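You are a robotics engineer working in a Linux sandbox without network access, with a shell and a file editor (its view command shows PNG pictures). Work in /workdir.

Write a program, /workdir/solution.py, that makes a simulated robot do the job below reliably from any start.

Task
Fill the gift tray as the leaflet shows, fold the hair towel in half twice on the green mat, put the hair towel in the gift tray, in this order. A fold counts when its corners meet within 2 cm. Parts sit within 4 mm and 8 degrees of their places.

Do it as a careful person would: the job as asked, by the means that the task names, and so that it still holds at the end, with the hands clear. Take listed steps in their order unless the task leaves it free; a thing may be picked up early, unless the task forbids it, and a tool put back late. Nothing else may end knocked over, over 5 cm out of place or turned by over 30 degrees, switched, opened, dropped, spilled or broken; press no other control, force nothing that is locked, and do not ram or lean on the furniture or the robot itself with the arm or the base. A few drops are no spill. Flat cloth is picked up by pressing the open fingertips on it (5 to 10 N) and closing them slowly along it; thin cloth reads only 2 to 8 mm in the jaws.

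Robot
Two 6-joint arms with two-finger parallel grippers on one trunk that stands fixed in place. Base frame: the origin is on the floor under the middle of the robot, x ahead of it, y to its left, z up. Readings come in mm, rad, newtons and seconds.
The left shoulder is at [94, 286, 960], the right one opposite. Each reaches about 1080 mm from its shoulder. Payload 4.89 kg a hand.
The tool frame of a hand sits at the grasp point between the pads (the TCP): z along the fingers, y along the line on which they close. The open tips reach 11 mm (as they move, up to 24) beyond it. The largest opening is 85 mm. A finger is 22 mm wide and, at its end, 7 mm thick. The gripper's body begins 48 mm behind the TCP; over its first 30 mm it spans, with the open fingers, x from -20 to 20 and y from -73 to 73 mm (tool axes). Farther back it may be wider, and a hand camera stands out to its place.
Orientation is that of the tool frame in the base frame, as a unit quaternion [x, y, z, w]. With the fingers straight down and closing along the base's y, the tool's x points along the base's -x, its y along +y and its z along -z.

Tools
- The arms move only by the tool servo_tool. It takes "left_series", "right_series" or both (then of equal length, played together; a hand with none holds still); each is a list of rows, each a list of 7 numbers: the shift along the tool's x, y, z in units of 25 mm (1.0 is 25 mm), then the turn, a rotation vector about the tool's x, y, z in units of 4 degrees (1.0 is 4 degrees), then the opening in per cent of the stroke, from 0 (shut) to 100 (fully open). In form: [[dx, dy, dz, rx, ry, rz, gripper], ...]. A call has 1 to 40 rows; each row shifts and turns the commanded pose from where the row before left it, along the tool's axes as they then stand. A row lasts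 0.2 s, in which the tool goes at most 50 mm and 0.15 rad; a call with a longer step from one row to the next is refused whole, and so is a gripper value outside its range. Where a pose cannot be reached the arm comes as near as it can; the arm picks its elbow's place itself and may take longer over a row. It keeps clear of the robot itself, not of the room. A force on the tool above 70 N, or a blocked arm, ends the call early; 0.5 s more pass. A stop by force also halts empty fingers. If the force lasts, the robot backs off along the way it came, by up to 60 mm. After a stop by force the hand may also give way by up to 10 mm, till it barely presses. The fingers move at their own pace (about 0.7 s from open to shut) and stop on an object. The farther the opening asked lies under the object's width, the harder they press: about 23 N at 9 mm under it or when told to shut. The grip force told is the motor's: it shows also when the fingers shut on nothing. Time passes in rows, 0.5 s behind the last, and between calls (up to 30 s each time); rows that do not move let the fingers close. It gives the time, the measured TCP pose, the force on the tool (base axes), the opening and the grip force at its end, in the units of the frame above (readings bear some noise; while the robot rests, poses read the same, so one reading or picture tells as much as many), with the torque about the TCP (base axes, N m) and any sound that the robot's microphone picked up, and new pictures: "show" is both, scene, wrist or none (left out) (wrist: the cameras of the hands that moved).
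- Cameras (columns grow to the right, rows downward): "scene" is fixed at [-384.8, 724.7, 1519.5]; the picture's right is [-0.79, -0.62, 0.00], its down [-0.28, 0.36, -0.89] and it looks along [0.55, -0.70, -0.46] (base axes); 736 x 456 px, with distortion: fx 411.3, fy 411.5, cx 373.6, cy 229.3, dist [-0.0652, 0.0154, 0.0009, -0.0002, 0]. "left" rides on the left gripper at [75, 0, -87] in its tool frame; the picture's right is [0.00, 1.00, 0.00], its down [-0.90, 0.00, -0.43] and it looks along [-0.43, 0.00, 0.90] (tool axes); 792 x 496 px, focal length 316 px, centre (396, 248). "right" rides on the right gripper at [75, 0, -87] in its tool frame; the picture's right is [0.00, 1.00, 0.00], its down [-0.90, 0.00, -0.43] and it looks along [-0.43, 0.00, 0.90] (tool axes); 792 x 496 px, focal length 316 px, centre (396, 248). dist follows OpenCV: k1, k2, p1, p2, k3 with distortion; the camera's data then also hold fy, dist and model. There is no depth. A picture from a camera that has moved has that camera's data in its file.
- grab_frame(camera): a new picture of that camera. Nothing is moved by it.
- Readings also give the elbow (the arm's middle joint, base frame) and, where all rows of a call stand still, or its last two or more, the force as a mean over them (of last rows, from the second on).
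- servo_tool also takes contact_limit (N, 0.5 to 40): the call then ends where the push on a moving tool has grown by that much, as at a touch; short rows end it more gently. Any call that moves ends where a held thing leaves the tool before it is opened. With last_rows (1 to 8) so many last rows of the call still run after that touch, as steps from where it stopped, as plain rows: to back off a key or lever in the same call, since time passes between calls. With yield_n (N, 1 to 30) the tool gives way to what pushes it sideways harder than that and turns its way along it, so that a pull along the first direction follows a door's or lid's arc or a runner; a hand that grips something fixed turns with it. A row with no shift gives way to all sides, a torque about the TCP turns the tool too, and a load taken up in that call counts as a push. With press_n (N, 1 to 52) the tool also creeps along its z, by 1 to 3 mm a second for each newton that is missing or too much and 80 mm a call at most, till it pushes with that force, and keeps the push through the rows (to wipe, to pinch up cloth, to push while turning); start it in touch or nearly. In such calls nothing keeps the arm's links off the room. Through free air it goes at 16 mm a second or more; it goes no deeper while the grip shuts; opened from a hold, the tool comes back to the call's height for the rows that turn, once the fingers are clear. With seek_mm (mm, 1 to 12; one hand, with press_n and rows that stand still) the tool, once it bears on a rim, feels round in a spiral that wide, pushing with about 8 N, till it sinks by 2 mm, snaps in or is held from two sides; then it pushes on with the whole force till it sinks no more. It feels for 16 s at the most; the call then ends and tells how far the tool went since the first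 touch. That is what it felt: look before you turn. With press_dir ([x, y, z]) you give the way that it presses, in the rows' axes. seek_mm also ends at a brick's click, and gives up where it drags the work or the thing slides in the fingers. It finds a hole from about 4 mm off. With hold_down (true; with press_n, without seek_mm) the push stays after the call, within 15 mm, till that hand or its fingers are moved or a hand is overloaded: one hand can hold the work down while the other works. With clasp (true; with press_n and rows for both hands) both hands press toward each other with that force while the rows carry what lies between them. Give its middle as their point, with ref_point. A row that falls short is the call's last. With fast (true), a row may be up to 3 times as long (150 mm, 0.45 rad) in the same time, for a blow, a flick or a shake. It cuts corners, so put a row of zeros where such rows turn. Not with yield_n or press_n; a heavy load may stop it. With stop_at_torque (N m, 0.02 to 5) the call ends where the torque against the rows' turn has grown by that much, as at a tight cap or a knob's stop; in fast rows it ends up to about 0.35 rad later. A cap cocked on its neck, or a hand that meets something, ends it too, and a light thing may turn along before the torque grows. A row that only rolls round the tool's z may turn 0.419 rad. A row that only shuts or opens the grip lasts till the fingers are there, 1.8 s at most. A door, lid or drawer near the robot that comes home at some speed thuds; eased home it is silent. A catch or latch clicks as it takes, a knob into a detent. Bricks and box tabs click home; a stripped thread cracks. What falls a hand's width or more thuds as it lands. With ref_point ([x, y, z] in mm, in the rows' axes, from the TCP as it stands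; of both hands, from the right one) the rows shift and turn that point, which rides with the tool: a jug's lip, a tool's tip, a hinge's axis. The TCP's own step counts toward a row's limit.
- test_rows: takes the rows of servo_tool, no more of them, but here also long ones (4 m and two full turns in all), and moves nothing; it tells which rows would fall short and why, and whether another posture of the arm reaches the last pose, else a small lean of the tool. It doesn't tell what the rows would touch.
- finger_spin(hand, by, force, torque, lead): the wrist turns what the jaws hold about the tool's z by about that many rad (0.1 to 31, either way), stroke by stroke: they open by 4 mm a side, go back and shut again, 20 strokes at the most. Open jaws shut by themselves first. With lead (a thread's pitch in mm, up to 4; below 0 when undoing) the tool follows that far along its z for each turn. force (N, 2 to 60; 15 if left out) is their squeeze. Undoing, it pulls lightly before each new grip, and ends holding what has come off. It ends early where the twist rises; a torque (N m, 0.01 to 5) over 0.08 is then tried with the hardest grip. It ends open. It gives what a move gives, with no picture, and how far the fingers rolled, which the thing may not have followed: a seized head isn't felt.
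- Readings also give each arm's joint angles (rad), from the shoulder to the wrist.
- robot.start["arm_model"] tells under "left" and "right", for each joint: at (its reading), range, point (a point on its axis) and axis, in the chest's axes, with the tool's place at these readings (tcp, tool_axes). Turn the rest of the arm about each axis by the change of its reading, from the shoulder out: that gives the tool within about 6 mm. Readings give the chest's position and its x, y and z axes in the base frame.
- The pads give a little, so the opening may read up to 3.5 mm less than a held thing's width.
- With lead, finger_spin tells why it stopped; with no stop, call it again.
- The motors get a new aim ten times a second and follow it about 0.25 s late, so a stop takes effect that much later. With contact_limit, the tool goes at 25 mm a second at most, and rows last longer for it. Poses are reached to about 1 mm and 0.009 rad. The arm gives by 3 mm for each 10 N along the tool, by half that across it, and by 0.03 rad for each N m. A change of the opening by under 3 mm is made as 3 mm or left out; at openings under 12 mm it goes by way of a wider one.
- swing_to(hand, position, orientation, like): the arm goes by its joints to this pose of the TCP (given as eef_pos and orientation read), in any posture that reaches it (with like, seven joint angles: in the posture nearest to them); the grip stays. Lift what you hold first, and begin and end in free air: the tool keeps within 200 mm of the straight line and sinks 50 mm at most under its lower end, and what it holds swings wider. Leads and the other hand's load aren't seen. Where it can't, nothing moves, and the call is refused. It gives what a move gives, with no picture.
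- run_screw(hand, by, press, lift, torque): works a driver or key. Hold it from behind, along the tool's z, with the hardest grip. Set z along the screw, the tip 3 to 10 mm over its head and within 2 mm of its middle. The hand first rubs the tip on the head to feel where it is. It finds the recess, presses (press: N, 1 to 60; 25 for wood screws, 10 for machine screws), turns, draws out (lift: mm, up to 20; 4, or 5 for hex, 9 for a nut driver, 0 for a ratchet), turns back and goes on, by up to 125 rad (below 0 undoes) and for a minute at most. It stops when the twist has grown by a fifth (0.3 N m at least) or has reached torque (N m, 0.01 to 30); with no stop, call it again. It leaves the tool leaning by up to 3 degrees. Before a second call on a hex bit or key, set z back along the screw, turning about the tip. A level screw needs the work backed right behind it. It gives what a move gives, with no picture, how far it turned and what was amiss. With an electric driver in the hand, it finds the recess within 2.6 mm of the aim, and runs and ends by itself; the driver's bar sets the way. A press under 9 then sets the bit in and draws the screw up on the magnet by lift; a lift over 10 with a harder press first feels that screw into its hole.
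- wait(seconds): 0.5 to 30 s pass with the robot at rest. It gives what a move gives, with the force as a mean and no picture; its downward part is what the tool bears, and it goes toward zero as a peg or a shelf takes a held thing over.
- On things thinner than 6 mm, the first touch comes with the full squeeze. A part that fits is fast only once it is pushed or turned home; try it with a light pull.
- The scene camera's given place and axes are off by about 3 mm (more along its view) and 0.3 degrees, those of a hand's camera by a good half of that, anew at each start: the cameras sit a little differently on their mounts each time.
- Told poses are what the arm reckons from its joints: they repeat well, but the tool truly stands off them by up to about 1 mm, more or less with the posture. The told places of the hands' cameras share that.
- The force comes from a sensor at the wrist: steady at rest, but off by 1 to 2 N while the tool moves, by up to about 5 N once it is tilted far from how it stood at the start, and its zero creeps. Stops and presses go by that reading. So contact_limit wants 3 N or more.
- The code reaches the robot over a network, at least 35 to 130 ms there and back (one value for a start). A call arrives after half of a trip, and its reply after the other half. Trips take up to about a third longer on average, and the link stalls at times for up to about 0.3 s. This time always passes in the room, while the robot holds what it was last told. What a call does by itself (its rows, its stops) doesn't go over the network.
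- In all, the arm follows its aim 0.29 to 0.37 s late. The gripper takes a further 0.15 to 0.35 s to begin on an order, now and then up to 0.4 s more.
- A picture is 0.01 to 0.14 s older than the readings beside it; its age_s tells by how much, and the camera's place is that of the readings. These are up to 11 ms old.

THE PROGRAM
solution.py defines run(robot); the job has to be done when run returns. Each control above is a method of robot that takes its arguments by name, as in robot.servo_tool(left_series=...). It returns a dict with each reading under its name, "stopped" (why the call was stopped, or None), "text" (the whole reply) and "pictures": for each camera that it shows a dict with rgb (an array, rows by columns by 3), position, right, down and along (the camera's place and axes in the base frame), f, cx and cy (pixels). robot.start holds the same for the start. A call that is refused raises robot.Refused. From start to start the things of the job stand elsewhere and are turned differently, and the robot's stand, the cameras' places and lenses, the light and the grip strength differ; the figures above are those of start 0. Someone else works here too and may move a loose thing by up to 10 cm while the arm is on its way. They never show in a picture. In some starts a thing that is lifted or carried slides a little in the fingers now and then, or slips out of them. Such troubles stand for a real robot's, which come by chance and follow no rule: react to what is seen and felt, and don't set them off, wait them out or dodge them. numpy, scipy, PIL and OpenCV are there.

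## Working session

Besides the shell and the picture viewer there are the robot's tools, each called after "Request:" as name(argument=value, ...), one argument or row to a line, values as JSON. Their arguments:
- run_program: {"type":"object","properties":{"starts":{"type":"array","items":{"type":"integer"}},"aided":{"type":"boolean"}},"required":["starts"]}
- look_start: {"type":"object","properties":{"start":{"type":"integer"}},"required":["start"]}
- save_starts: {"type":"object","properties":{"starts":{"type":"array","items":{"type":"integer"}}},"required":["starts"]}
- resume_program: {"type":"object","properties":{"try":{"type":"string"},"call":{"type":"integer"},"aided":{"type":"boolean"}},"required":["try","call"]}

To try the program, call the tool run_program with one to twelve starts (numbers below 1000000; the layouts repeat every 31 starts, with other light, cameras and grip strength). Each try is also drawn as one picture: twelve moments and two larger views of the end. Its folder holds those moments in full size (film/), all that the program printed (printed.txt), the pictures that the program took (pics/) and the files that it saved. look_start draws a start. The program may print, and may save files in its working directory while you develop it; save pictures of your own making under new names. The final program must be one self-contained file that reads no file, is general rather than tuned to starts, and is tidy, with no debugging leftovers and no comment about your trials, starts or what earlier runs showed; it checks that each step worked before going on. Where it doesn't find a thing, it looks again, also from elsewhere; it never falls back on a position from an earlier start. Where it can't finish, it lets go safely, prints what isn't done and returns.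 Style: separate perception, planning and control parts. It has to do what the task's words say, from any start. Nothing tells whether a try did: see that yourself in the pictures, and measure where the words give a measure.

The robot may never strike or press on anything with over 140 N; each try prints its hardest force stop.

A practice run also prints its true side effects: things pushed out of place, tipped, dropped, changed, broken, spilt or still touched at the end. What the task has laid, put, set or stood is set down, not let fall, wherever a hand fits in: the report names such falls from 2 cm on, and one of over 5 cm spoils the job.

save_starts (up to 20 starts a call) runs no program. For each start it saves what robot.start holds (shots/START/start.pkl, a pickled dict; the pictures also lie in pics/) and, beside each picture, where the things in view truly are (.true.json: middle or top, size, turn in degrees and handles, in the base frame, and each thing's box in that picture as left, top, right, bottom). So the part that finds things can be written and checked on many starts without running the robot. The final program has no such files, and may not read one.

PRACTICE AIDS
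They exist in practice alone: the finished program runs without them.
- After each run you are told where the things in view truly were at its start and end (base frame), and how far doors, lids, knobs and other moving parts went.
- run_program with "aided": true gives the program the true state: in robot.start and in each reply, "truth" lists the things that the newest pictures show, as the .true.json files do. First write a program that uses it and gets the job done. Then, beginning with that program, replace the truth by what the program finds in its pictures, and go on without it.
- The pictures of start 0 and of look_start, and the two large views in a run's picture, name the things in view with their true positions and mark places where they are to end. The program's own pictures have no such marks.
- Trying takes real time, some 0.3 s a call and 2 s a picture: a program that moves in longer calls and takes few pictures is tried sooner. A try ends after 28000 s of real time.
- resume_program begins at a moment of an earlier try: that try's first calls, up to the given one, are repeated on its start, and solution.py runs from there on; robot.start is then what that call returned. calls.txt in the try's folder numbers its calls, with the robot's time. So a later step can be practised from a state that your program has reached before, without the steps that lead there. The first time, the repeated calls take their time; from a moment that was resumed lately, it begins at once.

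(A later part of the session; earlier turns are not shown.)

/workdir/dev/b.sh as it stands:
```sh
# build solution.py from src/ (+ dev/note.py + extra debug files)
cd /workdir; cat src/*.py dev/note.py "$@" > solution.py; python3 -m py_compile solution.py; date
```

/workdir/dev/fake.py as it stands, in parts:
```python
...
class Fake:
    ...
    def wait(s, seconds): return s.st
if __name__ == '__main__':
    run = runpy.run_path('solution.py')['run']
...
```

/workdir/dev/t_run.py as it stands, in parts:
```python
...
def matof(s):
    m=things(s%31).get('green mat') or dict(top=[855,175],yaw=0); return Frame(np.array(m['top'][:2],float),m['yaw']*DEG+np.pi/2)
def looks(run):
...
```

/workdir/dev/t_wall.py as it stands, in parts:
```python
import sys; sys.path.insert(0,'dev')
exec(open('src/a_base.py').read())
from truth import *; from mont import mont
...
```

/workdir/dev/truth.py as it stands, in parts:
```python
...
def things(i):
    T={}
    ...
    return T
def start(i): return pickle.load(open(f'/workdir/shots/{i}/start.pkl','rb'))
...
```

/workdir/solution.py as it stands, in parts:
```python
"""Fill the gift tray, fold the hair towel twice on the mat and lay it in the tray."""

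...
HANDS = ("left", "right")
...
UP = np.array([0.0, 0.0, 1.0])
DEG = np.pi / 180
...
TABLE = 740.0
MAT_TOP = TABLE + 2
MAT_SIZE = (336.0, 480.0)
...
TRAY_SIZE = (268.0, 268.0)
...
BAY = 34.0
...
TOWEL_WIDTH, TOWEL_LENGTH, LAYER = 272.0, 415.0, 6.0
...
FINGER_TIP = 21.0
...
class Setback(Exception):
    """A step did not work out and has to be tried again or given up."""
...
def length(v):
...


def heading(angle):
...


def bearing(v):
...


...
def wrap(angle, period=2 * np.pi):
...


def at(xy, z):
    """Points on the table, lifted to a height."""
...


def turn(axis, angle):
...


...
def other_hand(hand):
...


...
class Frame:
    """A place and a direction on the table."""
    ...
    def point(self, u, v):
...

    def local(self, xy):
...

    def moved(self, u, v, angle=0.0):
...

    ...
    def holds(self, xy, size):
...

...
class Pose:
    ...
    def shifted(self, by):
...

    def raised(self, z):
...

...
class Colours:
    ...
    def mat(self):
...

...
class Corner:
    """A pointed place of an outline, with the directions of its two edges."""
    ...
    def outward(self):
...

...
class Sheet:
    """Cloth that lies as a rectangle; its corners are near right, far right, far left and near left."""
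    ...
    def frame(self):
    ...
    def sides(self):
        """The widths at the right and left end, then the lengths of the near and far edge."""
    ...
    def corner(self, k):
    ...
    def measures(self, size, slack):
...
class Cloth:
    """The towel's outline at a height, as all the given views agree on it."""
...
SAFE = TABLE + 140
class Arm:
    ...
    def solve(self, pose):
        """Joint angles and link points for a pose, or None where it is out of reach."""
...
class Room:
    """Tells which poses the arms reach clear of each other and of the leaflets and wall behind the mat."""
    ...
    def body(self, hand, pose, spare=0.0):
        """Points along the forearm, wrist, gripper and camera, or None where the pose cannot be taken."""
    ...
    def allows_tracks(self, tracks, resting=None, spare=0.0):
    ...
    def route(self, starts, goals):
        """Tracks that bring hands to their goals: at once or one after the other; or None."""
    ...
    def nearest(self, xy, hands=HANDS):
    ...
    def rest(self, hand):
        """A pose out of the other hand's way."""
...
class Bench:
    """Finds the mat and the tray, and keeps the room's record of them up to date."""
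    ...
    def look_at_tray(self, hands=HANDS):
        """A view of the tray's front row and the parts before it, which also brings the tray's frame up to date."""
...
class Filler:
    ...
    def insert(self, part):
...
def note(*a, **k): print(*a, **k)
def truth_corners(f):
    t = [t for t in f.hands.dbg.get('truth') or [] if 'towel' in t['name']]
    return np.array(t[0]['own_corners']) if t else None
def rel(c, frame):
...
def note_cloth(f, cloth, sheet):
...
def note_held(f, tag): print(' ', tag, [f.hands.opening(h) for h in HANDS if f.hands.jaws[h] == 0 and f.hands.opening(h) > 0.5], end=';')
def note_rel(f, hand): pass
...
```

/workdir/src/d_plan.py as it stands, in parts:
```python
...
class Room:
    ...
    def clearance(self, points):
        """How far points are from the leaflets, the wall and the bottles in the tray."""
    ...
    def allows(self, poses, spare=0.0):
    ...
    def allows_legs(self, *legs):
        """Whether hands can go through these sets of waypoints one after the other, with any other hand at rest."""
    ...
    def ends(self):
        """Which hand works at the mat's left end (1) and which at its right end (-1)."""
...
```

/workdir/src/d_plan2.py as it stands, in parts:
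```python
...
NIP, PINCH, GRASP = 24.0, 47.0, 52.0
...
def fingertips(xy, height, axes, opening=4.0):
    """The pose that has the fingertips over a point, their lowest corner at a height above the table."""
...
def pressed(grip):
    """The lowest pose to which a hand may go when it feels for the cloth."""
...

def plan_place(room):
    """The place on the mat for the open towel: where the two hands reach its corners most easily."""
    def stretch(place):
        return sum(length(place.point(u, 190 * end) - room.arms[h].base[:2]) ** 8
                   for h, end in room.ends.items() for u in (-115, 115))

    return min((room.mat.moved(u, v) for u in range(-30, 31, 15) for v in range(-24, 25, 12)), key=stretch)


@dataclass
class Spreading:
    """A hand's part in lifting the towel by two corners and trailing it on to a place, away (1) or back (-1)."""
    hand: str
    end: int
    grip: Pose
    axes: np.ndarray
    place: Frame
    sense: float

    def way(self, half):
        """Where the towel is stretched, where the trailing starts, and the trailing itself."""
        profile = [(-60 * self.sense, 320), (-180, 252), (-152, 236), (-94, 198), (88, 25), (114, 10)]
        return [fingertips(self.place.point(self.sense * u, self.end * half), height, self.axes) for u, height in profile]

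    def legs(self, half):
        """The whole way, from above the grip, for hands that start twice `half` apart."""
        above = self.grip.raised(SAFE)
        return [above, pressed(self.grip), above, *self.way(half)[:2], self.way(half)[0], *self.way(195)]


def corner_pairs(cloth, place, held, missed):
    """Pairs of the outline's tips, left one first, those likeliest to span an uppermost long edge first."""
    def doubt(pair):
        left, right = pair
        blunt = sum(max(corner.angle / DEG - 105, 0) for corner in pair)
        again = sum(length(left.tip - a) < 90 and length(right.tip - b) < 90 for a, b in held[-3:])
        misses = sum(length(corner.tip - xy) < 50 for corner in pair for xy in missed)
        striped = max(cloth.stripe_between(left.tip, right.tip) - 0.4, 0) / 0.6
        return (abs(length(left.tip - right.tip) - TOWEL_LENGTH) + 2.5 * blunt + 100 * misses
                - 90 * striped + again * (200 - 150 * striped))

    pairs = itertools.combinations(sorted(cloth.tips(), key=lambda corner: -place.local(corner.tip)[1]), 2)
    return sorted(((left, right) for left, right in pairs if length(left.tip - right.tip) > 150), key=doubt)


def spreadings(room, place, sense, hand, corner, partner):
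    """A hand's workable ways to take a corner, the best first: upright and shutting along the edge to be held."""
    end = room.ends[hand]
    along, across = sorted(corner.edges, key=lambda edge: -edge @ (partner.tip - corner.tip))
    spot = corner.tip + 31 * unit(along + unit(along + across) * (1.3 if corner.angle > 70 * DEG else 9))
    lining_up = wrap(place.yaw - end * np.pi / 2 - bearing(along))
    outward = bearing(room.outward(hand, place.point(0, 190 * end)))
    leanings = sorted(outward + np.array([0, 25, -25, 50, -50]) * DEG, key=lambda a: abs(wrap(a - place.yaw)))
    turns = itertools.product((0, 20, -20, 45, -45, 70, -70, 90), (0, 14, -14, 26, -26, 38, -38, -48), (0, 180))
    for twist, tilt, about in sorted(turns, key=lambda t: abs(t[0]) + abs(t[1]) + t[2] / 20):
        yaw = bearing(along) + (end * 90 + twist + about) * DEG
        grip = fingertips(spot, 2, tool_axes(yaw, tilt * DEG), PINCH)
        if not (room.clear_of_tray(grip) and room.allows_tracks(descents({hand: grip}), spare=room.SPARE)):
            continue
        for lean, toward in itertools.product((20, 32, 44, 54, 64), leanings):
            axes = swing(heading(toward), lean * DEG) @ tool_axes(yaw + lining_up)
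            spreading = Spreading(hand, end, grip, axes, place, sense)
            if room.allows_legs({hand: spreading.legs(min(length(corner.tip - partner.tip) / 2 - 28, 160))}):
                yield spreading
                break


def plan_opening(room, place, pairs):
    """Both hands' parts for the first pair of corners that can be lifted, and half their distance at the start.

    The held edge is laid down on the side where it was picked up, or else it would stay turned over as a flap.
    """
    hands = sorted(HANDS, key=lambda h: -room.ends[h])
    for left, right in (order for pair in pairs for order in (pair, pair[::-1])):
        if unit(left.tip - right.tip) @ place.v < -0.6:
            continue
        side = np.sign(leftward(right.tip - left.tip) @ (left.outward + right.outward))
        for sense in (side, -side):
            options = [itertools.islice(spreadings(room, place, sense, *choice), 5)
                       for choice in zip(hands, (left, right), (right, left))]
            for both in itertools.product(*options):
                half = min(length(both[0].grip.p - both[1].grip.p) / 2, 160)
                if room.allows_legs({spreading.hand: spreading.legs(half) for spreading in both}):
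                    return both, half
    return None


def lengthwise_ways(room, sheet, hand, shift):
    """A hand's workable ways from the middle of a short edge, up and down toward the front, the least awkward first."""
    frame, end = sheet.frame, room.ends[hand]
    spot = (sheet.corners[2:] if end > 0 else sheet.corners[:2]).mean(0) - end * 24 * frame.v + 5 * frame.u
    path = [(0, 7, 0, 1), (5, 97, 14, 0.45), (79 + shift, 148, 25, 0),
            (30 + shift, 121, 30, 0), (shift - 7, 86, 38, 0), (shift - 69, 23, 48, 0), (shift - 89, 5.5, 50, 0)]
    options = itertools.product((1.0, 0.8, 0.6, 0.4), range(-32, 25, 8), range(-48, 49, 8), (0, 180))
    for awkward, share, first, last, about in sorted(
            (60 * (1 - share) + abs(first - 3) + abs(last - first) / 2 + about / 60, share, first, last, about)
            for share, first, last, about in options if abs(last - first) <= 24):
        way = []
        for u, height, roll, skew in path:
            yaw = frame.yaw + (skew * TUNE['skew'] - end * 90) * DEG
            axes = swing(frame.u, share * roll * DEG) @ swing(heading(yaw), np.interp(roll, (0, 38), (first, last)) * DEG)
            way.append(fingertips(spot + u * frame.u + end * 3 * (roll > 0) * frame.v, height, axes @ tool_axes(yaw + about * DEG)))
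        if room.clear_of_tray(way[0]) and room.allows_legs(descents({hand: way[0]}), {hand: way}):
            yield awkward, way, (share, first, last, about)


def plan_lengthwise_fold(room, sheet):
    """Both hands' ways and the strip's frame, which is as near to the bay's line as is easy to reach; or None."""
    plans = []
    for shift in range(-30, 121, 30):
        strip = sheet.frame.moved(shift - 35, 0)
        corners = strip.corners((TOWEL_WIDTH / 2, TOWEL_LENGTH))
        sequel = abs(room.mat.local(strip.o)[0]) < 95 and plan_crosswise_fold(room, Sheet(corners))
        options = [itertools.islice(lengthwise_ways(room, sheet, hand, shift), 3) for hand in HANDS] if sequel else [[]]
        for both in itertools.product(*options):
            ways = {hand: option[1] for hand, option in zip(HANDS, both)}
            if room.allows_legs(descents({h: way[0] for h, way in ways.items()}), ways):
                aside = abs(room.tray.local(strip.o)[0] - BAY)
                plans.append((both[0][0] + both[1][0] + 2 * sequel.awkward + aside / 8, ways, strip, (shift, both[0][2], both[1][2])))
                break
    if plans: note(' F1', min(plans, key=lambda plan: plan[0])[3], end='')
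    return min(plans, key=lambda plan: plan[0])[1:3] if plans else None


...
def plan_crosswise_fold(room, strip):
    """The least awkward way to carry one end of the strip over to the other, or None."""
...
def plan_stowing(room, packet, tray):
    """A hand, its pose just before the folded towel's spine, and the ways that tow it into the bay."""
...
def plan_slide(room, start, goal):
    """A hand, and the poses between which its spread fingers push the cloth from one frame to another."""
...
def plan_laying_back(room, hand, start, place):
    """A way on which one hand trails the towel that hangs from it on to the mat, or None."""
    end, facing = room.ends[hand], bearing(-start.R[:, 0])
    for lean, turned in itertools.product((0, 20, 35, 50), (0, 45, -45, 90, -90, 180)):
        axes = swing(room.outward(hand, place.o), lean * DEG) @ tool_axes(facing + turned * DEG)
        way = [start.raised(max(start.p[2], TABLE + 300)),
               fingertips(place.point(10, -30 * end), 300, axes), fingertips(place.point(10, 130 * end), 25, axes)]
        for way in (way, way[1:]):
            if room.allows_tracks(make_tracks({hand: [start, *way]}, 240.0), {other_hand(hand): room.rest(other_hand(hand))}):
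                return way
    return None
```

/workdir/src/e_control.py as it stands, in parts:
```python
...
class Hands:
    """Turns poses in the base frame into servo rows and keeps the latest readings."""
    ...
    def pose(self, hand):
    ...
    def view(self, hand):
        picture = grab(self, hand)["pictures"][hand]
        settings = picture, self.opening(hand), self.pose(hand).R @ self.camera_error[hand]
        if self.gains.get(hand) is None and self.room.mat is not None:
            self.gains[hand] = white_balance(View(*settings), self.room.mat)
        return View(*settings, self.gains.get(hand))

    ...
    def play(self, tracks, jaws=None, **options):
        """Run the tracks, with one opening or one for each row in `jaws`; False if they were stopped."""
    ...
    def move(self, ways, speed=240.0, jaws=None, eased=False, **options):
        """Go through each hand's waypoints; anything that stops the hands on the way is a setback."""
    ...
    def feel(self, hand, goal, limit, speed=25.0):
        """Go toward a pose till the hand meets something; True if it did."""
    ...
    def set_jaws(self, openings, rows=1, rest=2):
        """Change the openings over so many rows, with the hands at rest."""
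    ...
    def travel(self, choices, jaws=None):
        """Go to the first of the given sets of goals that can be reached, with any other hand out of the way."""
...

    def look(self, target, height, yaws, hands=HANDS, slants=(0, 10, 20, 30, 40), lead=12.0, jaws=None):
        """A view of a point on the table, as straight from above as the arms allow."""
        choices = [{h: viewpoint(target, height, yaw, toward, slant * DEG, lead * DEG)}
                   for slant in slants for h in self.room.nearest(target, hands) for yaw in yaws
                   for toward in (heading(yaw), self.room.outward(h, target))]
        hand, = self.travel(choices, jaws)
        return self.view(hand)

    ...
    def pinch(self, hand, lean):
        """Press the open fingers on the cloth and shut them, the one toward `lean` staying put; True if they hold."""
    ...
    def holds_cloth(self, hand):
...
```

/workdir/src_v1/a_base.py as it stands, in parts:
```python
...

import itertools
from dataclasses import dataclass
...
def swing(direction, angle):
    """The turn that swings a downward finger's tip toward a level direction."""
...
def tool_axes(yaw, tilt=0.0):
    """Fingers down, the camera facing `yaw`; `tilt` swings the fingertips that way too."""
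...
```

```bash
cd /workdir && python3 - <<'P'
s=open('src/d_plan2.py').read()
s=s.replace("abs(first - 3)","abs(first - 5)")
s=s.replace("spot + u * frame.u + end * 3 * (roll > 0) * frame.v, height","spot + u * frame.u + end * slack * (roll > 0) * frame.v, height")
s=s.replace("""    path = [(0, 7, 0, 1)""","""    slack = np.clip((TOWEL_LENGTH - sheet.sides[2:].mean()) / 2, 0, 6)
    path = [(0, 7, 0, 1)""")
open('src/d_plan2.py','w').write(s)
P
cat > src/g_towel.py <<'E'
class Folder:
    """Spreads the towel, folds it twice and tows it into the tray, going by what it looks like after each step."""

    LOOK_HEIGHT = 450.0
    # The towel's width and length after no, one and two folds, and by how much each may be off.
    SHAPES = (((TOWEL_WIDTH, TOWEL_LENGTH), (13, 24)),
              ((TOWEL_WIDTH / 2 + 6, TOWEL_LENGTH + 5), (10, 20)),
              ((TOWEL_WIDTH / 2 + 7, TOWEL_LENGTH / 2 + 9), (14, 14)))

    def __init__(self, hands, bench):
        self.hands, self.bench, self.room = hands, bench, hands.room
        self.place = plan_place(self.room)
        self.watcher = self.room.nearest(self.place.o)[0]
        self.expected = self.room.mat.o
        self.held, self.missed = [], []
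        self.share = 0.0
        self.folds = 0

    def calibrate(self):
        corners = self.room.mat.corners(np.array(MAT_SIZE) - 120)
        spot = min(corners, key=lambda xy: length(xy - self.room.arms[self.watcher].base[:2]))
        self.hands.calibrate(self.watcher, spot, self.LOOK_HEIGHT)

    def inspect(self):
        """The towel's outline, from more than one place where a first view does not hold all of it."""
        hands, views, target = self.hands, [], self.expected
        for attempt in range(4):
            views.append(hands.look(target, self.LOOK_HEIGHT + 20 * attempt, [self.place.yaw], [self.watcher],
                                    slants=(10, 17, 24, 32, 40), lead=10.0, jaws=dict.fromkeys(HANDS, 0.0)))
            if any(hands.holds_cloth(h) for h in HANDS):
                raise Setback("the towel hangs from the fingers")
            cloth = Cloth(views, self.room.mat, MAT_TOP + 4, lambda xy: ~self.room.tray.holds(xy, np.add(TRAY_SIZE, 10)))
            if cloth.found and cloth.hidden.mean() < 0.01:
                break
            target = cloth.outline[cloth.hidden].mean(0) if cloth.found else self.room.mat.point(0, 150 * (-1) ** attempt)
        if not cloth.found:
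            raise Setback("the towel is not to be seen")
        self.expected = cloth.centre
        return cloth

    def step(self):
        """Do what the towel's present shape calls for, or spread it anew; the last step leaves it in the tray."""
        cloth = self.inspect()
        sheet = cloth.sheet(self.place.u)
        note_cloth(self, cloth, sheet)
        actions = self.fold_lengthwise, self.fold_crosswise, self.stow
        for folds in range(min(self.folds, 2) + 1):
            if sheet and sheet.measures(*self.SHAPES[folds]) and actions[folds](sheet):
                self.folds = folds + 1
                return
        self.folds = 0
        self.open_out(cloth)

    def take(self, grips, height, openings, lean=(0.0, 0.0)):
        """Pinch the cloth at each grip, feeling for it from a height; each opening is tried in turn."""
        hands = self.hands
        hands.travel([{h: grip.shifted(height * UP) for h, grip in grips.items()}], dict.fromkeys(grips, openings[0]))
        for hand, grip in grips.items():
            hands.feel(hand, pressed(grip), 4)
        for hand, grip in grips.items():
            further = list(openings[1:])
            while not hands.pinch(hand, lean):
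                note_held(self, f'MISS {hand[0]} {hands.opening(hand)}')
                if not further:
                    self.missed.append(grip.p[:2])
                    raise Setback("the fingers did not get hold of the towel")
                hands.set_jaws({hand: NIP}, rest=1)
                hands.move({hand: [grip.raised(hands.aim[hand].p[2] + 20)]}, 100)
                hands.set_jaws({hand: further.pop(0)}, rest=1)
                hands.feel(hand, pressed(grip), 4)
        self.missed = []

    def carry(self, ways, speed):
        """Move hands that hold the towel, and see that they still do."""
        self.hands.move(ways, speed, eased=True)
        if not all(self.hands.holds_cloth(hand) for hand in ways):
            raise Setback("the towel slipped from the fingers")

    def slide(self, start, goal):
        """Push the towel over the mat with two fingertips."""
        hands = self.hands
        hand, first, last = plan_slide(self.room, start, goal)
        hands.travel([{hand: first}], {hand: 70})
        note_held(self, f'slide {hand[0]} {start.local(goal.o).round()} {wrap(goal.yaw - start.yaw) / DEG:.0f}')
        hands.feel(hand, pressed(first), 3)
        hands.move({hand: [last.raised(hands.aim[hand].p[2])]}, 70, eased=True,
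                   press_n=3, press_dir=[float(v) for v in -first.R[2]])
        hands.move({hand: [hands.aim[hand].raised(SAFE)]}, 120)
        self.expected = goal.o

    def open_out(self, cloth):
        """Lift the towel by two corners, stretch the cloth between them and trail it on to the mat."""
        hands, place = self.hands, self.place
        pairs = corner_pairs(cloth, place, self.held, self.missed)
        astray = length(cloth.centre - place.o) > 40
        plan = plan_opening(self.room, place, pairs[:1] if astray else pairs[:5])
        if plan is None:
            return self.slide(Frame(cloth.centre, place.yaw), place.moved(0, 0, 0 if astray else 30 * DEG))
        both, half = plan

        def ways(half, part):
            return {spreading.hand: spreading.way(half)[part] for spreading in both}

        share = cloth.area / (TOWEL_WIDTH * TOWEL_LENGTH)
        doubled = share < 0.66 and share < self.share + 0.06
        self.take({spreading.hand: spreading.grip for spreading in both}, 45, (NIP, PINCH) if doubled else (PINCH, GRASP))
        self.share = 0.0 if doubled else share
        note('nip' * doubled, end='')
        note_open(self, both)
        self.carry({spreading.hand: [spreading.grip.raised(SAFE)] for spreading in both}, 150)
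        self.carry(ways(half, np.s_[:1]), 150)
        widest = 195 if min(hands.opening(h) for h in HANDS) > 3.6 else 176
        hands.play(hands.tracks(ways(widest, np.s_[:1]), 12), contact_limit=3.5)
        tips = [hands.pose(h).p + FINGER_TIP * hands.pose(h).R[:, 2] for h in HANDS]
        half = min(length(tips[0] - tips[1]) / 2 - 2, widest)
        note_held(self, f'half {half:.0f}')
        self.carry(ways(half, np.s_[1:2]), 150)
        hands.move(ways(half, np.s_[2:]), 130, eased=True)
        self.held.append([spreading.way(half)[-1].p[:2] for spreading in both])
        self.expected = place.o
        hands.set_jaws(dict.fromkeys(HANDS, 30), rest=1)
        hands.move({h: [hands.aim[h].shifted(90 * UP - 20 * at(hands.aim[h].R[:2, 2], 0.0))] for h in HANDS}, 150)

    def fold_lengthwise(self, sheet):
        """Lift the towel by its long middle line, so that the halves hang together, and lay them down."""
        hands, away = self.hands, sheet.frame.u
        plan = plan_lengthwise_fold(self.room, sheet)
        if plan is None:
            return False
        ways, strip = plan
        self.take({h: way[0] for h, way in ways.items()}, 14, (PINCH, GRASP))
        self.held, self.share = [strip.point(np.array([-60, -60]), np.array([190, -190]))] * 2, 1.0
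        note_held(self, 'f1')
        self.carry({h: way[1:3] for h, way in ways.items()}, 120)
        self.carry({h: way[3:] for h, way in ways.items()}, 120)
        self.expected = strip.o
        hands.set_jaws({h: max(16, 2.75 * hands.opening(h) + 3) for h in HANDS}, rest=1)
        hands.move({h: [hands.aim[h].shifted(at(-35 * away, 14))] for h in HANDS}, 100)
        hands.move({h: [hands.aim[h].shifted(at(-5 * away, 70))] for h in HANDS}, 100, dict.fromkeys(HANDS, 36))
        return True

    def fold_crosswise(self, strip):
        """Carry the left end of the strip over to the right one, let go and stroke its hem forward."""
        hands = self.hands
        plan = plan_crosswise_fold(self.room, strip)
        if plan is None:
            return False
        hand = plan.hand
        self.held, self.share = [], 1.0
        self.take({hand: plan.grip}, 14, [GRASP], -strip.frame.v)
        note_held(self, f'f2 {note_f2}')
        self.carry({hand: plan.arc}, 130)
        hands.play({hand: plan.release}, {hand: plan.OPENINGS})
        hands.move({hand: plan.stroke}, 80)
        self.expected = strip.frame.point(0, -TOWEL_LENGTH / 4)
        return True

    def stow(self, packet):
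        """Take the folded towel by its spine and tow it over the tray's wall into the bay."""
        hands, opening, onward = self.hands, 42.0, packet.frame.v
        self.bench.look_at_tray()
        tray = self.room.tray
        plan = plan_stowing(self.room, packet, tray)
        if plan is None:
            return False
        hand, ready, ways = plan
        hands.travel([{hand: ready}], {hand: opening})
        hands.feel(hand, ready.shifted(-16 * UP), 3, 20)
        hands.move({hand: [hands.aim[hand].shifted(at(-28 * onward, 1))]}, 60)
        jaws = np.r_[np.linspace(opening, 0, 7)[1:], 0, 0, 0]
        shut = opening - np.maximum(np.r_[opening, jaws[:-1]], 12)
        hands.play({hand: [hands.aim[hand].shifted(at(-0.354 * gone * onward, -0.27 * gone)) for gone in shut]}, {hand: jaws})
        note_held(self, f'spine {hand[0]}')
        if hands.opening(hand) < 4:
            raise Setback("the fingers did not get hold of the folded towel")
        for way, speed in zip(ways, (100, 100, 60)):
            self.carry({hand: way}, speed)
            note_rel(self, hand)
        end = hands.aim[hand]
        hands.play({hand: [end.shifted(rise * UP) for rise in (0, 2, 4, 4)]}, {hand: [20, 24, 24, 24]})
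        hands.move({hand: ways[-1]}, 100)
        self.expected = tray.point(BAY, 0)
        return True

    def lay_back(self):
        """After a setback: trail what is still held on to the mat, let go and rise."""
        hands = self.hands
        for hand in sorted(HANDS, key=lambda h: (hands.holds_cloth(h), hands.aim[h].p[2])):
            if hands.holds_cloth(hand) and hands.aim[hand].p[2] > TABLE + 70 and not hands.holds_cloth(other_hand(hand)):
                hands.move({hand: plan_laying_back(self.room, hand, hands.aim[hand], self.place)}, 130, eased=True)
                self.expected = self.place.o
            hands.set_jaws({hand: max(hands.jaws[hand], 35)})
            hands.withdraw(hand)


E
python3 - <<'P'
s=open('/workdir/src/e_control.py').read()
s=s.replace('''    def look(self, target''','''    def withdraw(self, hand):
        """Rise from the table and, where there is a way, go to rest."""
        now = self.aim[hand]
        for rise in (SAFE - now.p[2]) * UP - np.outer([0, 30, 60], at(self.room.outward(hand, now.p[:2]), 0.0)):
            tracks = self.tracks({hand: [now.shifted(rise)]}, 100)
            if rise[2] > 0 and self.room.allows_tracks(tracks, self.aim):
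                self.play(tracks)
                break
        tracks = self.room.route(self.aim, {hand: self.room.rest(hand)})
        if tracks:
            self.play(tracks)

    def look(self, target''')
open('/workdir/src/e_control.py','w').write(s)
s=open('/workdir/src/d_plan2.py').read()
s=s.replace('''    """A way on which one hand trails the towel that hangs from it on to the mat, or None."""''','''    """A way on which one hand trails the towel that hangs from it on to the mat; failing that, straight down."""''')
s=s.replace('''                return way
    return None

''','''                return way
    return [start.raised(TABLE + 70)]

''')
open('/workdir/src/d_plan2.py','w').write(s)
P
cat > dev/dry.py <<'E'
"""towel steps on a fake robot, ideal shapes, all layouts"""
import sys,time,os; sys.path.insert(0,'dev')
from fake import Fake; from truth import things
exec(open('solution.py').read())
Fake.grab_frame=lambda s,camera: {**s.st,'pictures':s.start['pictures']}
Hands.view=lambda s,h:None; view_shift=lambda *a:None; Bench.look_at_tray=lambda s,*a:None
HOLD=set()
Hands.pinch=lambda s,h,l:(s.set_jaws({h:0}),True)[1]
Hands.feel=lambda s,h,g,l,speed=25: s.move({h:[g.shifted(5*UP)]})
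log=[]; note_held=lambda f,t:log.append(t); note=lambda *a,**k:log.append(''.join(map(str,a)).replace(' ',''))
tl=lambda R:round(np.degrees(np.arccos(min(1,-R[2,2]))))
note_open=lambda f,b:log.append(f'o{b[0].sense:+.0f}'+'/'.join(f'{tl(x.grip.R)},{tl(x.axes)}' for x in b))
_look=Hands.look
def look(s,*a,**k):
    _look(s,*a,**k); h=(k.get('hands') or a[3])[0]; log.append(f"L{h[0]}{np.degrees(np.arccos(min(1,-s.aim[h].R[2,2]))):.0f}")
Hands.look=look
WHY=[]
_al=Room.allows
def why(s,poses,spare):
    for h,p in poses.items():
        if s.body(h,p,spare) is None:
            tag=f"{h[0]}{p.p.round().astype(int).tolist()}"; m,s.mat=s.mat,None; b=s.body(h,p,spare); s.mat=m
            if b is not None:
                e=s.RADII[:,None]-s.clearance(b); return f'{tag} obstacle seg{e.max(1).argmax()} by {e.max():.0f}'
            r=s.arms[h].solve(p)
            return tag+(' reach' if r is None or r[0][2]<.17+.04*spare else ' cam' if (p.p+p.R@[75,0,-95])[2]<TABLE+54 else f' joint/knuckle{r[0].round(1)}')
    return 'gap '+str([p.p.round().astype(int).tolist() for p in poses.values()])
def al(s,p,spare=0.):
    ok=_al(s,p,spare)
    if not ok and V: WHY.append(why(s,p,spare))
    return ok
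Room.allows=al
class C:
    area=40000
    def __init__(s,c,m=None): s.c=c; s.m=m; s.centre=(c.min(0)+c.max(0))/2
    stripe_between=lambda s,a,b:0
    def tips(s): m=s.c.mean(0) if s.m is None else s.m; return [Corner(p,np.array([heading(bearing(m-p)+a) for a in(-.7,.7)]),1.5) for p in s.c]
class S2:
    area=100000
    def __init__(s,W,ks): s.t=[Sheet(W.corners((272,415))).corner(k) for k in ks]; s.centre=W.o
    stripe_between=lambda s,a,b:0
    def tips(s): return s.t
done=set(); V=os.environ.get('V')
def main(i):
    T=things(i); m=T.get('green mat') or dict(top=[855,175],yaw=0); M=Frame(np.array(m['top'][:2],float),m['yaw']*DEG+np.pi/2)
    r=Fake(i); hands=Hands(r,Room(r.start)); b=Bench(hands); hands.room.mat=M; hands.room.tray=M.moved(55,390); hands.room.filled=True; t=time.time(); WHY.clear()
    f=Folder(hands,b); W=f.place; log.clear()
    full=(*M.o,M.yaw) not in done; done.add((*M.o,M.yaw))
    def see(xy): hands.look(xy,450,[W.yaw],[f.watcher],slants=(10,17,24,32,40),lead=10)
    heap=np.array(T['hair towel']['own_corners'])[1:,:2]; St={}
    _slide=f.slide
    def slide(a,b): _slide(a,b); St['to']=b; St['by']=b.o-a.o
    f.slide=slide
    def again(fn,arg,nxt):
        St.clear(); fn(arg)
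        if St: see(f.expected); arg=nxt(St.copy()); St.clear(); fn(arg); assert not St,'slid twice'
        return arg
    def folds():
        assert f.fold_lengthwise(Sheet(W.corners((272,415)))),'no f1'; F=Frame(f.expected,W.yaw); see(F.o)
        assert f.fold_crosswise(Sheet(F.corners((140,420)))),'no f2'; see(f.expected)
        assert f.stow(Sheet(F.moved(0,-102).corners((140,215)))),'no stow'
    def back(h):
        pl=plan_opening(hands.room,W,corner_pairs(S2(W,(0,3)),W,[],[]))[0]; hands.travel([{x.hand:x.way(170)[0] for x in pl}],{h:0,other_hand(h):30})
        f.lay_back(); assert all(length(hands.aim[x].p-hands.room.rest(x).p)<5 for x in HANDS),'not at rest'
    steps=[lambda:see(M.o),lambda:again(f.open_out,C(heap),lambda s:C(heap+s['by']))]
    if full: steps=[f.calibrate]+steps+[lambda:see(W.o),lambda:f.open_out(C(np.array([W.point(130,205),W.point(130,-205),W.point(-110,90),W.point(-110,-90)]))),lambda:see(W.o),
        lambda:f.open_out(S2(W,(0,3))),lambda:f.open_out(S2(W,(1,2))),folds,lambda:back('left'),lambda:back('right')]
    bad=False
    for k,s in enumerate(steps):
        WHY.clear()
        try: s()
        except (Setback,AssertionError) as e: log.append(f'\n   <<{k} {str(e)[:14]}: {[w for w in WHY if '[480' not in w][:1]} .. {WHY[-1:]}>>'); bad=True
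    if full or bad: print(i,M.o,round(M.yaw/DEG),M.local(W.o).round(),' '.join(x for x in log if x and x[:4] not in('open','half','f1') and x[0]!='L').replace("'",'').replace(', ',','),f'{time.time()-t:.0f}s',flush=True)
if __name__=='__main__':
    for i in map(int,sys.argv[1:]) if sys.argv[1:] else range(31): main(i)
E
bash dev/b.sh; V=1 python3 dev/dry.py 0 3 17 20
```

```text
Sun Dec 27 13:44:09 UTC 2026
0 [ 775. -155.] 0 [-30.  24.] o-10,32/0,20 nip o+10,20/0,20 o-10,20/0,20 o+10,20/0,20 F1(90,(1.0,8,8,0),(1.0,8,8,0)) f2 [r,12,12,0] spine l 5sTraceback (most recent call last):
  File "/workdir/dev/dry.py", line 75, in <module>
    for i in map(int,sys.argv[1:]) if sys.argv[1:] else range(31): main(i)
                                                                   ~~~~^^^
  File "/workdir/dev/dry.py", line 71, in main
    try: s()
         ~^^
  File "/workdir/dev/dry.py", line 67, in <lambda>
    lambda:f.open_out(S2(W,(0,3))),lambda:f.open_out(S2(W,(1,2))),folds,lambda:back('left'),lambda:back('right')]
                                                                               ~~~~^^^^^^^^
  File "/workdir/dev/dry.py", line 63, in back
    pl=plan_opening(hands.room,W,corner_pairs(S2(W,(0,3)),W,[],[]))[0]; hands.travel([{x.hand:x.way(170)[0] for x in pl}],{h:0,other_hand(h):30})
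       ~~~~~~~~~~~~~~~~~~~~~~~~~~~~~~~~~~~~~~~~~~~~~~~~~~~~~~~~~~~~^^^
TypeError: 'NoneType' object is not subscriptable
```

```bash
cd /workdir && sed -i 's/strip.corners((TOWEL_WIDTH \/ 2, TOWEL_LENGTH))/strip.corners((TOWEL_WIDTH \/ 2 + 20, TOWEL_LENGTH + 16))/' src/d_plan2.py && sed -i 's/except (Setback,AssertionError) as e/except (Setback,AssertionError,TypeError) as e/' dev/dry.py && bash dev/b.sh; V=1 python3 dev/dry.py 0 3 17 20
```

```text
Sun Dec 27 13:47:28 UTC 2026
0 [ 775. -155.] 0 [-30.  24.] o-10,32/0,20 nip o+10,20/0,20 o-10,20/0,20 o+10,20/0,20 F1(60,(1.0,8,8,0),(1.0,8,8,0)) f2 [r,0,0,0] spine l 5s
3 [855. 175.] 90 [-0. 24.] slide l [-2. 18.] 30 slide l [0. 0.] 30 
   <<2 slid twice: [r[700,348,1016] reach] .. [l[753,57,880] reach]>> slide l [-10.  -0.] 30 slide l [0. 0.] 30 slide l [0. 0.] 30 F1(120,(0.8,-24,-32,180),(1.0,8,8,0)) f2 [l,0,0,24] 
   <<8 no stow: [l[1046,154,795] reach] .. [r[757,262,790] obstacle seg3 by 1]>> 
   <<9 NoneType obj: [r[672,348,1016] reach] .. [l[1026,52,880] reach]>> 
   <<10 NoneType obj: [r[672,348,1016] reach] .. [l[1026,52,880] reach]>> 194s
17 [855.  75.] 90 [30. 24.] 
   <<2 the towel is o: [r[706,278,1016] reach] .. [r[940,70,880] reach]>> o-114,20/26,44 o-10,20/38,44 o-10,20/26,44 F1(90,(0.4,-32,-32,180),(1.0,8,8,0)) 
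   <<8 the arms canno: [l[1046,84,795] reach] .. [l[1003,70,785] reach]>> 13s
20 [ 799. -269.] 45 [-30.  24.] slide r [-75.   8.] 0 o-126,20/0,32 nip o+10,20/14,20 o-10,20/0,32 o+10,20/14,20 F1(30,(1.0,8,8,0),(1.0,8,8,0)) f2 [r,0,0,0] spine r 10s
```

```bash
cd /workdir && cat > dev/t_iv.py <<'E'
import sys,os; os.environ['V']='1'; sys.argv=sys.argv[:1]
exec(open('dev/dry.py').read().split("if __name__")[0])
from collections import Counter
for i,my in ((3,175),(17,75)):
    r=Fake(i); room=Room(r.start); M=room.mat=Frame(np.array([855.,my]),np.pi/2); room.tray=M.moved(55,390); room.filled=True
    for pu in (-30,0,30):
      W=M.moved(pu,24)
      for sense in (1,-1):
        for h,end in room.ends.items():
            ok=[]; cnt=Counter()
            out=bearing(room.outward(h,W.point(0,190*end)))
            for lean,a,yaw in itertools.product((20,32,44,54,64),(0,25,-25,50,-50),range(0,360,45)):
                S=Spreading(h,end,None,swing(heading(out+a*DEG),lean*DEG)@tool_axes(yaw*DEG),W,sense); WHY.clear()
                if room.allows_tracks({h:S.way(195)+S.way(160)[:2]},spare=4): ok.append((lean,a,yaw))
                else: cnt[WHY[-1].split()[3][:5]+(WHY[-1].split()[4] if 'obst' in WHY[-1] else '')]+=1
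            print(i,pu,sense,h,len(ok),ok[:4],dict(cnt))
E
python3 dev/t_iv.py
```

```text
3 -30 1 left 0 [] {'reach': 166, 'cam': 8, 'obstaseg1': 21, 'joint': 5}
3 -30 1 right 104 [(20, 0, 0), (20, 0, 45), (20, 0, 90), (20, 0, 135)] {'joint': 30, 'cam': 29, 'obstaseg3': 21, 'obstaseg7': 1, 'obstaseg4': 4, 'obstaseg2': 6, 'obstaseg0': 5}
3 -30 -1 left 22 [(44, 0, 45), (44, 0, 90), (44, 0, 135), (44, 0, 225)] {'reach': 138, 'cam': 10, 'joint': 9, 'obstaseg1': 14, 'obstaseg2': 7}
3 -30 -1 right 83 [(32, 0, 0), (32, 0, 45), (32, 0, 90), (32, 0, 135)] {'reach': 44, 'joint': 33, 'cam': 33, 'obstaseg7': 2, 'obstaseg4': 5}
3 0 1 left 0 [] {'reach': 165, 'joint': 6, 'cam': 9, 'obstaseg1': 20}
3 0 1 right 97 [(20, 0, 0), (20, 0, 45), (20, 0, 90), (20, 0, 135)] {'joint': 30, 'obstaseg3': 20, 'cam': 28, 'obstaseg2': 10, 'obstaseg0': 11, 'obstaseg4': 4}
3 0 -1 left 29 [(44, 0, 45), (44, 0, 90), (44, 0, 135), (44, 0, 225)] {'reach': 120, 'cam': 10, 'joint': 13, 'obstaseg1': 24, 'obstaseg2': 4}
3 0 -1 right 65 [(32, 0, 0), (32, 0, 45), (32, 0, 90), (32, 0, 135)] {'reach': 58, 'joint': 32, 'cam': 30, 'obstaseg7': 6, 'obstaseg5': 5, 'obstaseg4': 4}
3 30 1 left 0 [] {'reach': 133, 'obstaseg1': 43, 'joint': 10, 'cam': 14}
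3 30 1 right 90 [(20, 0, 0), (20, 0, 45), (20, 0, 90), (20, 0, 135)] {'joint': 29, 'obstaseg3': 33, 'cam': 27, 'obstaseg2': 5, 'obstaseg1': 16}
3 30 -1 left 29 [(44, 0, 45), (44, 0, 90), (44, 0, 135), (44, 0, 225)] {'reach': 112, 'cam': 10, 'joint': 13, 'obstaseg1': 29, 'obstaseg0': 7}
3 30 -1 right 44 [(32, 0, 0), (32, 0, 45), (32, 0, 90), (32, 0, 135)] {'reach': 96, 'joint': 28, 'cam': 26, 'obstaseg7': 6}
17 -30 1 left 0 [] {'reach': 200}
17 -30 1 right 96 [(20, 0, 0), (20, 0, 45), (20, 0, 90), (20, 0, 135)] {'joint': 28, 'obstaseg3': 24, 'cam': 30, 'obstaseg7': 2, 'obstaseg0': 11, 'obstaseg4': 4, 'obstaseg2': 5}
17 -30 -1 left 0 [] {'reach': 181, 'cam': 2, 'joint': 1, 'obstaseg1': 16}
17 -30 -1 right 121 [(20, 0, 0), (20, 0, 45), (20, 0, 90), (20, 0, 135)] {'joint': 37, 'cam': 32, 'obstaseg7': 5, 'obstaseg4': 5}
17 0 1 left 0 [] {'reach': 199, 'joint': 1}
17 0 1 right 96 [(20, 0, 0), (20, 0, 45), (20, 0, 90), (20, 0, 135)] {'joint': 29, 'obstaseg3': 30, 'cam': 27, 'obstaseg0': 7, 'obstaseg1': 11}
17 0 -1 left 5 [(54, 0, 45), (54, 0, 90), (54, 0, 135), (54, 0, 225)] {'reach': 167, 'cam': 2, 'joint': 4, 'obstaseg1': 15, 'obstaseg2': 7}
17 0 -1 right 116 [(20, 0, 0), (20, 0, 45), (20, 0, 90), (20, 0, 135)] {'joint': 35, 'obstaseg7': 8, 'cam': 31, 'obstaseg5': 5, 'obstaseg3': 5}
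17 30 1 left 0 [] {'reach': 182, 'joint': 2, 'cam': 5, 'obstaseg1': 11}
17 30 1 right 91 [(20, 0, 0), (20, 0, 45), (20, 0, 90), (20, 0, 135)] {'joint': 29, 'obstaseg3': 25, 'cam': 27, 'obstaseg2': 5, 'obstaseg1': 23}
17 30 -1 left 6 [(44, 0, 45), (44, 0, 90), (44, 0, 135), (44, 0, 225)] {'reach': 150, 'cam': 2, 'joint': 6, 'obstaseg1': 29, 'obstaseg2': 7}
17 30 -1 right 107 [(20, 0, 0), (20, 0, 45), (20, 0, 90), (20, 0, 135)] {'joint': 32, 'reach': 7, 'obstaseg7': 10, 'cam': 28, 'obstaseg3': 11, 'obstaseg5': 5}
```

```bash
cd /workdir && python3 - <<'P'
s=open('src/d_plan2.py').read()
a=s.index('def plan_place(room)'); b=s.index('def corner_pairs')
s=s[:a]+'''def plan_place(room):
    """The place on the mat for the open towel: off the tray, as far as the hands' reach for its corners allows."""
    def strain(place):
        reaches = np.array([length(place.point(u, 190 * end) - room.arms[h].base[:2])
                            for h, end in room.ends.items() for u in (-115, 115)])
        return (np.maximum(reaches - 880, 0) ** 2).sum() + 30 * np.abs(room.mat.local(place.o) - [0, -12]) @ [1, 4]

    return min((room.mat.moved(u, v) for u in range(-32, 33, 8) for v in range(-24, 37, 12)), key=strain)


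@dataclass
class Spreading:
    """A hand's part in lifting the towel by two corners and trailing it on to a place, away (1) or back (-1)."""
    hand: str
    end: int
    grip: Pose
    place: Frame
    sense: float
    axes: list

    # Distances along the trail and heights: where the towel is stretched, where the trailing starts, and the trailing.
    PROFILE = ((-20, 320), (-166, 252), (-146, 236), (-94, 198), (88, 25), (114, 10))

    def pose(self, stage, half, axes):
        u, height = self.PROFILE[stage]
        return fingertips(self.place.point(self.sense * u, self.end * half), height, axes)

    def way(self, half):
        return [self.pose(stage, half, axes) for stage, axes in enumerate(self.axes)]

    def legs(self, half):
        """The whole way, from above the grip, for hands that start twice `half` apart."""
        above = self.grip.raised(SAFE)
        return [above, pressed(self.grip), above, *self.way(half)[:2], self.way(half)[0], *self.way(195)]

    def lean(self, room, yaw, toward):
        """Give each stage the least lean that brings it within reach; False if there is none."""
        leans = [swing(heading(toward), angle * DEG) @ tool_axes(yaw) for angle in range(20, 69, 6)]
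        self.axes = []
        for stage in range(len(self.PROFILE)):
            self.axes += itertools.islice((axes for axes in leans if room.allows(
                {self.hand: self.pose(stage, 195, axes)}, 1.5 * room.SPARE)), 1)
            if len(self.axes) <= stage:
                return False
        return True


'''+s[b:]
a=s.index('        for lean, toward in itertools.product((20, 32'); b=s.index('def plan_opening')
s=s[:a]+'''        spreading = Spreading(hand, end, grip, place, sense, [])
        half = min(length(corner.tip - partner.tip) / 2 - 28, 160)
        if failures[twist, about] < 2 and any(spreading.lean(room, yaw + lining_up, toward)
                                              and room.allows_legs({hand: spreading.legs(half)}) for toward in leanings):
            yield spreading
        else:
            failures[twist, about] += 1


'''+s[b:]
s=s.replace('''    turns = itertools.product((0, 20, -20, 45''','''    failures = collections.Counter()
    turns = itertools.product((0, 20, -20, 45''')
open('src/d_plan2.py','w').write(s)
s=open('src/a_base.py').read().replace('import itertools','import collections\nimport itertools'); open('src/a_base.py','w').write(s)
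s=open('dev/dry.py').read().replace("{tl(x.axes)}","{tl(x.axes[1])}>{tl(x.axes[-1])}")
s=s.replace("assert f.stow(","WHY.clear(); assert f.stow(").replace("assert f.fold_crosswise(","WHY.clear(); assert f.fold_crosswise(")
open('dev/dry.py','w').write(s)
P
bash dev/b.sh; V=1 python3 dev/dry.py 0 3 17 20
```

```text
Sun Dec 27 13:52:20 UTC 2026
0 [ 775. -155.] 0 [-24. -12.] o-10,26>20/0,20>20 nip o+114,20>20/0,20>20 o-10,20>20/0,20>20 o+114,20>20/0,20>20 F1(90,(1.0,8,8,0),(1.0,8,8,0)) f2 [r,0,0,0] spine l 6s
3 [855. 175.] 90 [24. 36.] slide l [22. 30.] 30 slide l [0. 0.] 30 
   <<2 slid twice: [r[625,358,1016] reach] .. [gap [[789,222,880],[737,96,880]]]>> o-114,32>20/14,26>32 slide l [0. 0.] 30 o-114,32>20/14,26>32 
   <<8 no f1: [] .. []>> 
   <<9 NoneType obj: [r[625,358,1016] reach] .. [gap [[660,172,1084],[966,176,1085]]]>> 
   <<10 NoneType obj: [r[625,358,1016] reach] .. [gap [[660,172,1084],[966,176,1085]]]>> 25s
17 [855.  75.] 90 [32. 36.] 
   <<2 the towel is o: [r[694,266,1016] reach] .. [r[940,70,880] reach]>> o-10,20>20/26,26>38 o-10,20>20/38,26>38 o-10,20>20/26,26>38 
   <<8 no f1: [] .. []>> 8s
20 [ 799. -269.] 45 [-32. -12.] slide r [-77. -28.] 0 o-138,20>20/0,38>20 nip o+10,20>20/14,20>20 o-10,20>20/0,38>20 o+10,20>20/14,20>20 F1(0,(1.0,8,8,0),(1.0,8,8,0)) f2 [r,0,0,0] spine l 8s
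```

```bash
cd /workdir && python3 - <<'P'
s=open('dev/dry.py').read()
s=s.replace("""    return 'gap '+str([p.p.round().astype(int).tolist() for p in poses.values()])""","""    B=[s.body(h,p,spare) for h,p in poses.items()]; g=np.linalg.norm(B[0][:,None,:,None]-B[1][None,:,None,:],axis=-1).min((2,3))-s.RADII[:,None]-s.RADII
    return f'gap{"".join(h[0] for h in poses)}{[int(x) for x in np.unravel_index(g.argmin(),g.shape)]}{g.min():.0f} '+str([p.p.round().astype(int).tolist()+[tl(p.R),round(bearing(-p.R[:,0])/DEG)] for p in poses.values()])""")
open('dev/dry.py','w').write(s)
P
cat > dev/t_iv.py <<'E'
import sys,os; os.environ['V']='1'; sys.argv=sys.argv[:1]
exec(open('dev/dry.py').read().split("if __name__")[0])
from collections import Counter
for i,my in ((3,175),(17,75)):
    r=Fake(i); room=Room(r.start); M=room.mat=Frame(np.array([855.,my]),np.pi/2); room.tray=M.moved(55,390); room.filled=True
    W=plan_place(room); S=Sheet(W.corners((272,415)))
    for shift in range(-30,121,30):
        strip=W.moved(shift-35,0); WHY.clear(); q=plan_crosswise_fold(room,Sheet(strip.corners((156,431))))
        print(i,shift,M.local(strip.o).round(),q and note_f2,[[x[2] for x in itertools.islice(lengthwise_ways(room,S,h,shift),1)] for h in HANDS], end=' ')
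        WHY.clear(); q=plan_stowing(room,Sheet(strip.moved(0,-102).corners((140,215))),room.tray); print(q and q[0], '' if q else WHY[:2])
    for ks in ((3,0),(2,1)):
      for sense in (1,-1):
        a,b=(S.corner(k) for k in ks); o=[list(itertools.islice(spreadings(room,W,sense,*c),5)) for c in (('right',a,b),('left',b,a))]; WHY.clear()
        ok=[room.allows_legs({x.hand:x.legs(160) for x in both}) for both in itertools.product(*o)]
        print(ks,sense,[len(x) for x in o],sum(ok),WHY[:1],WHY[-1:])
E
python3 dev/t_iv.py
```

```text
3 -30 [-41.  36.] None [[(0.4, -24, -32, 180)], [(1.0, 8, 8, 0)]] right 
3 0 [-11.  36.] None [[(0.4, -24, -32, 180)], [(1.0, 8, 8, 0)]] right 
3 30 [19. 36.] None [[(0.6, -24, -32, 180)], [(1.0, 8, 8, 0)]] right 
3 60 [49. 36.] None [[(0.8, -24, -32, 180)], [(1.0, 8, 8, 0)]] right 
3 90 [79. 36.] None [[(0.8, -24, -32, 180)], [(1.0, 8, 8, 0)]] right 
3 120 [109.  36.] None [[(0.8, -24, -24, 180)], [(1.0, 8, 8, 0)]] None ['l[794, 284, 772] obstacle seg1 by 14', 'r[794, 284, 880] reach']
(3, 0) 1 [5, 5] 0 ['gaprl[5, 3]-22 [[660, 172, 1084, 20, 90], [966, 176, 1083, 38, 108]]'] ['gaprl[5, 3]-22 [[660, 172, 1084, 20, -90], [966, 176, 1085, 38, 129]]']
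(3, 0) -1 [5, 5] 0 ['gaprl[6, 3]5 [[652, 216, 1084, 20, 91], [966, 216, 1083, 38, 108]]'] ['gaprl[6, 3]6 [[652, 216, 1084, 20, -89], [966, 216, 1085, 38, 129]]']
(2, 1) 1 [5, 5] 0 ['gaprl[4, 0]9 [[635, 320, 880, 14, 20], [992, 315, 880, 26, 45]]'] ['gaprl[7, 3]-33 [[660, 172, 1083, 20, -180], [966, 176, 1084, 38, -158]]']
(2, 1) -1 [5, 5] 4 ['gaprl[4, 0]9 [[635, 320, 880, 14, 20], [992, 315, 880, 26, 45]]'] ['gaprl[7, 3]-47 [[652, 216, 1084, 20, 179], [966, 216, 1084, 38, -158]]']
17 -30 [-33.  36.] None [[], [(1.0, 8, 8, 0)]] left 
17 0 [-3. 36.] None [[], [(1.0, 8, 8, 0)]] left 
17 30 [27. 36.] None [[], [(1.0, 8, 8, 0)]] left 
17 60 [57. 36.] None [[(0.4, -32, -32, 180)], [(1.0, 8, 8, 0)]] right 
17 90 [87. 36.] None [[(0.4, -32, -32, 180)], [(1.0, 8, 8, 0)]] right 
17 120 [117.  36.] None [[(0.6, -32, -32, 180)], [(1.0, 8, 8, 0)]] right 
(3, 0) 1 [5, 0] 0 [] []
(3, 0) -1 [5, 2] 10 [] []
(2, 1) 1 [5, 0] 0 [] []
(2, 1) -1 [5, 5] 9 ['gaprl[4, 0]-13 [[639, 230, 880, 0, 160], [989, 220, 880, 38, -135]]'] ['gaprl[4, 0]-28 [[644, 228, 880, 14, 160], [988, 219, 880, 48, -135]]']
```

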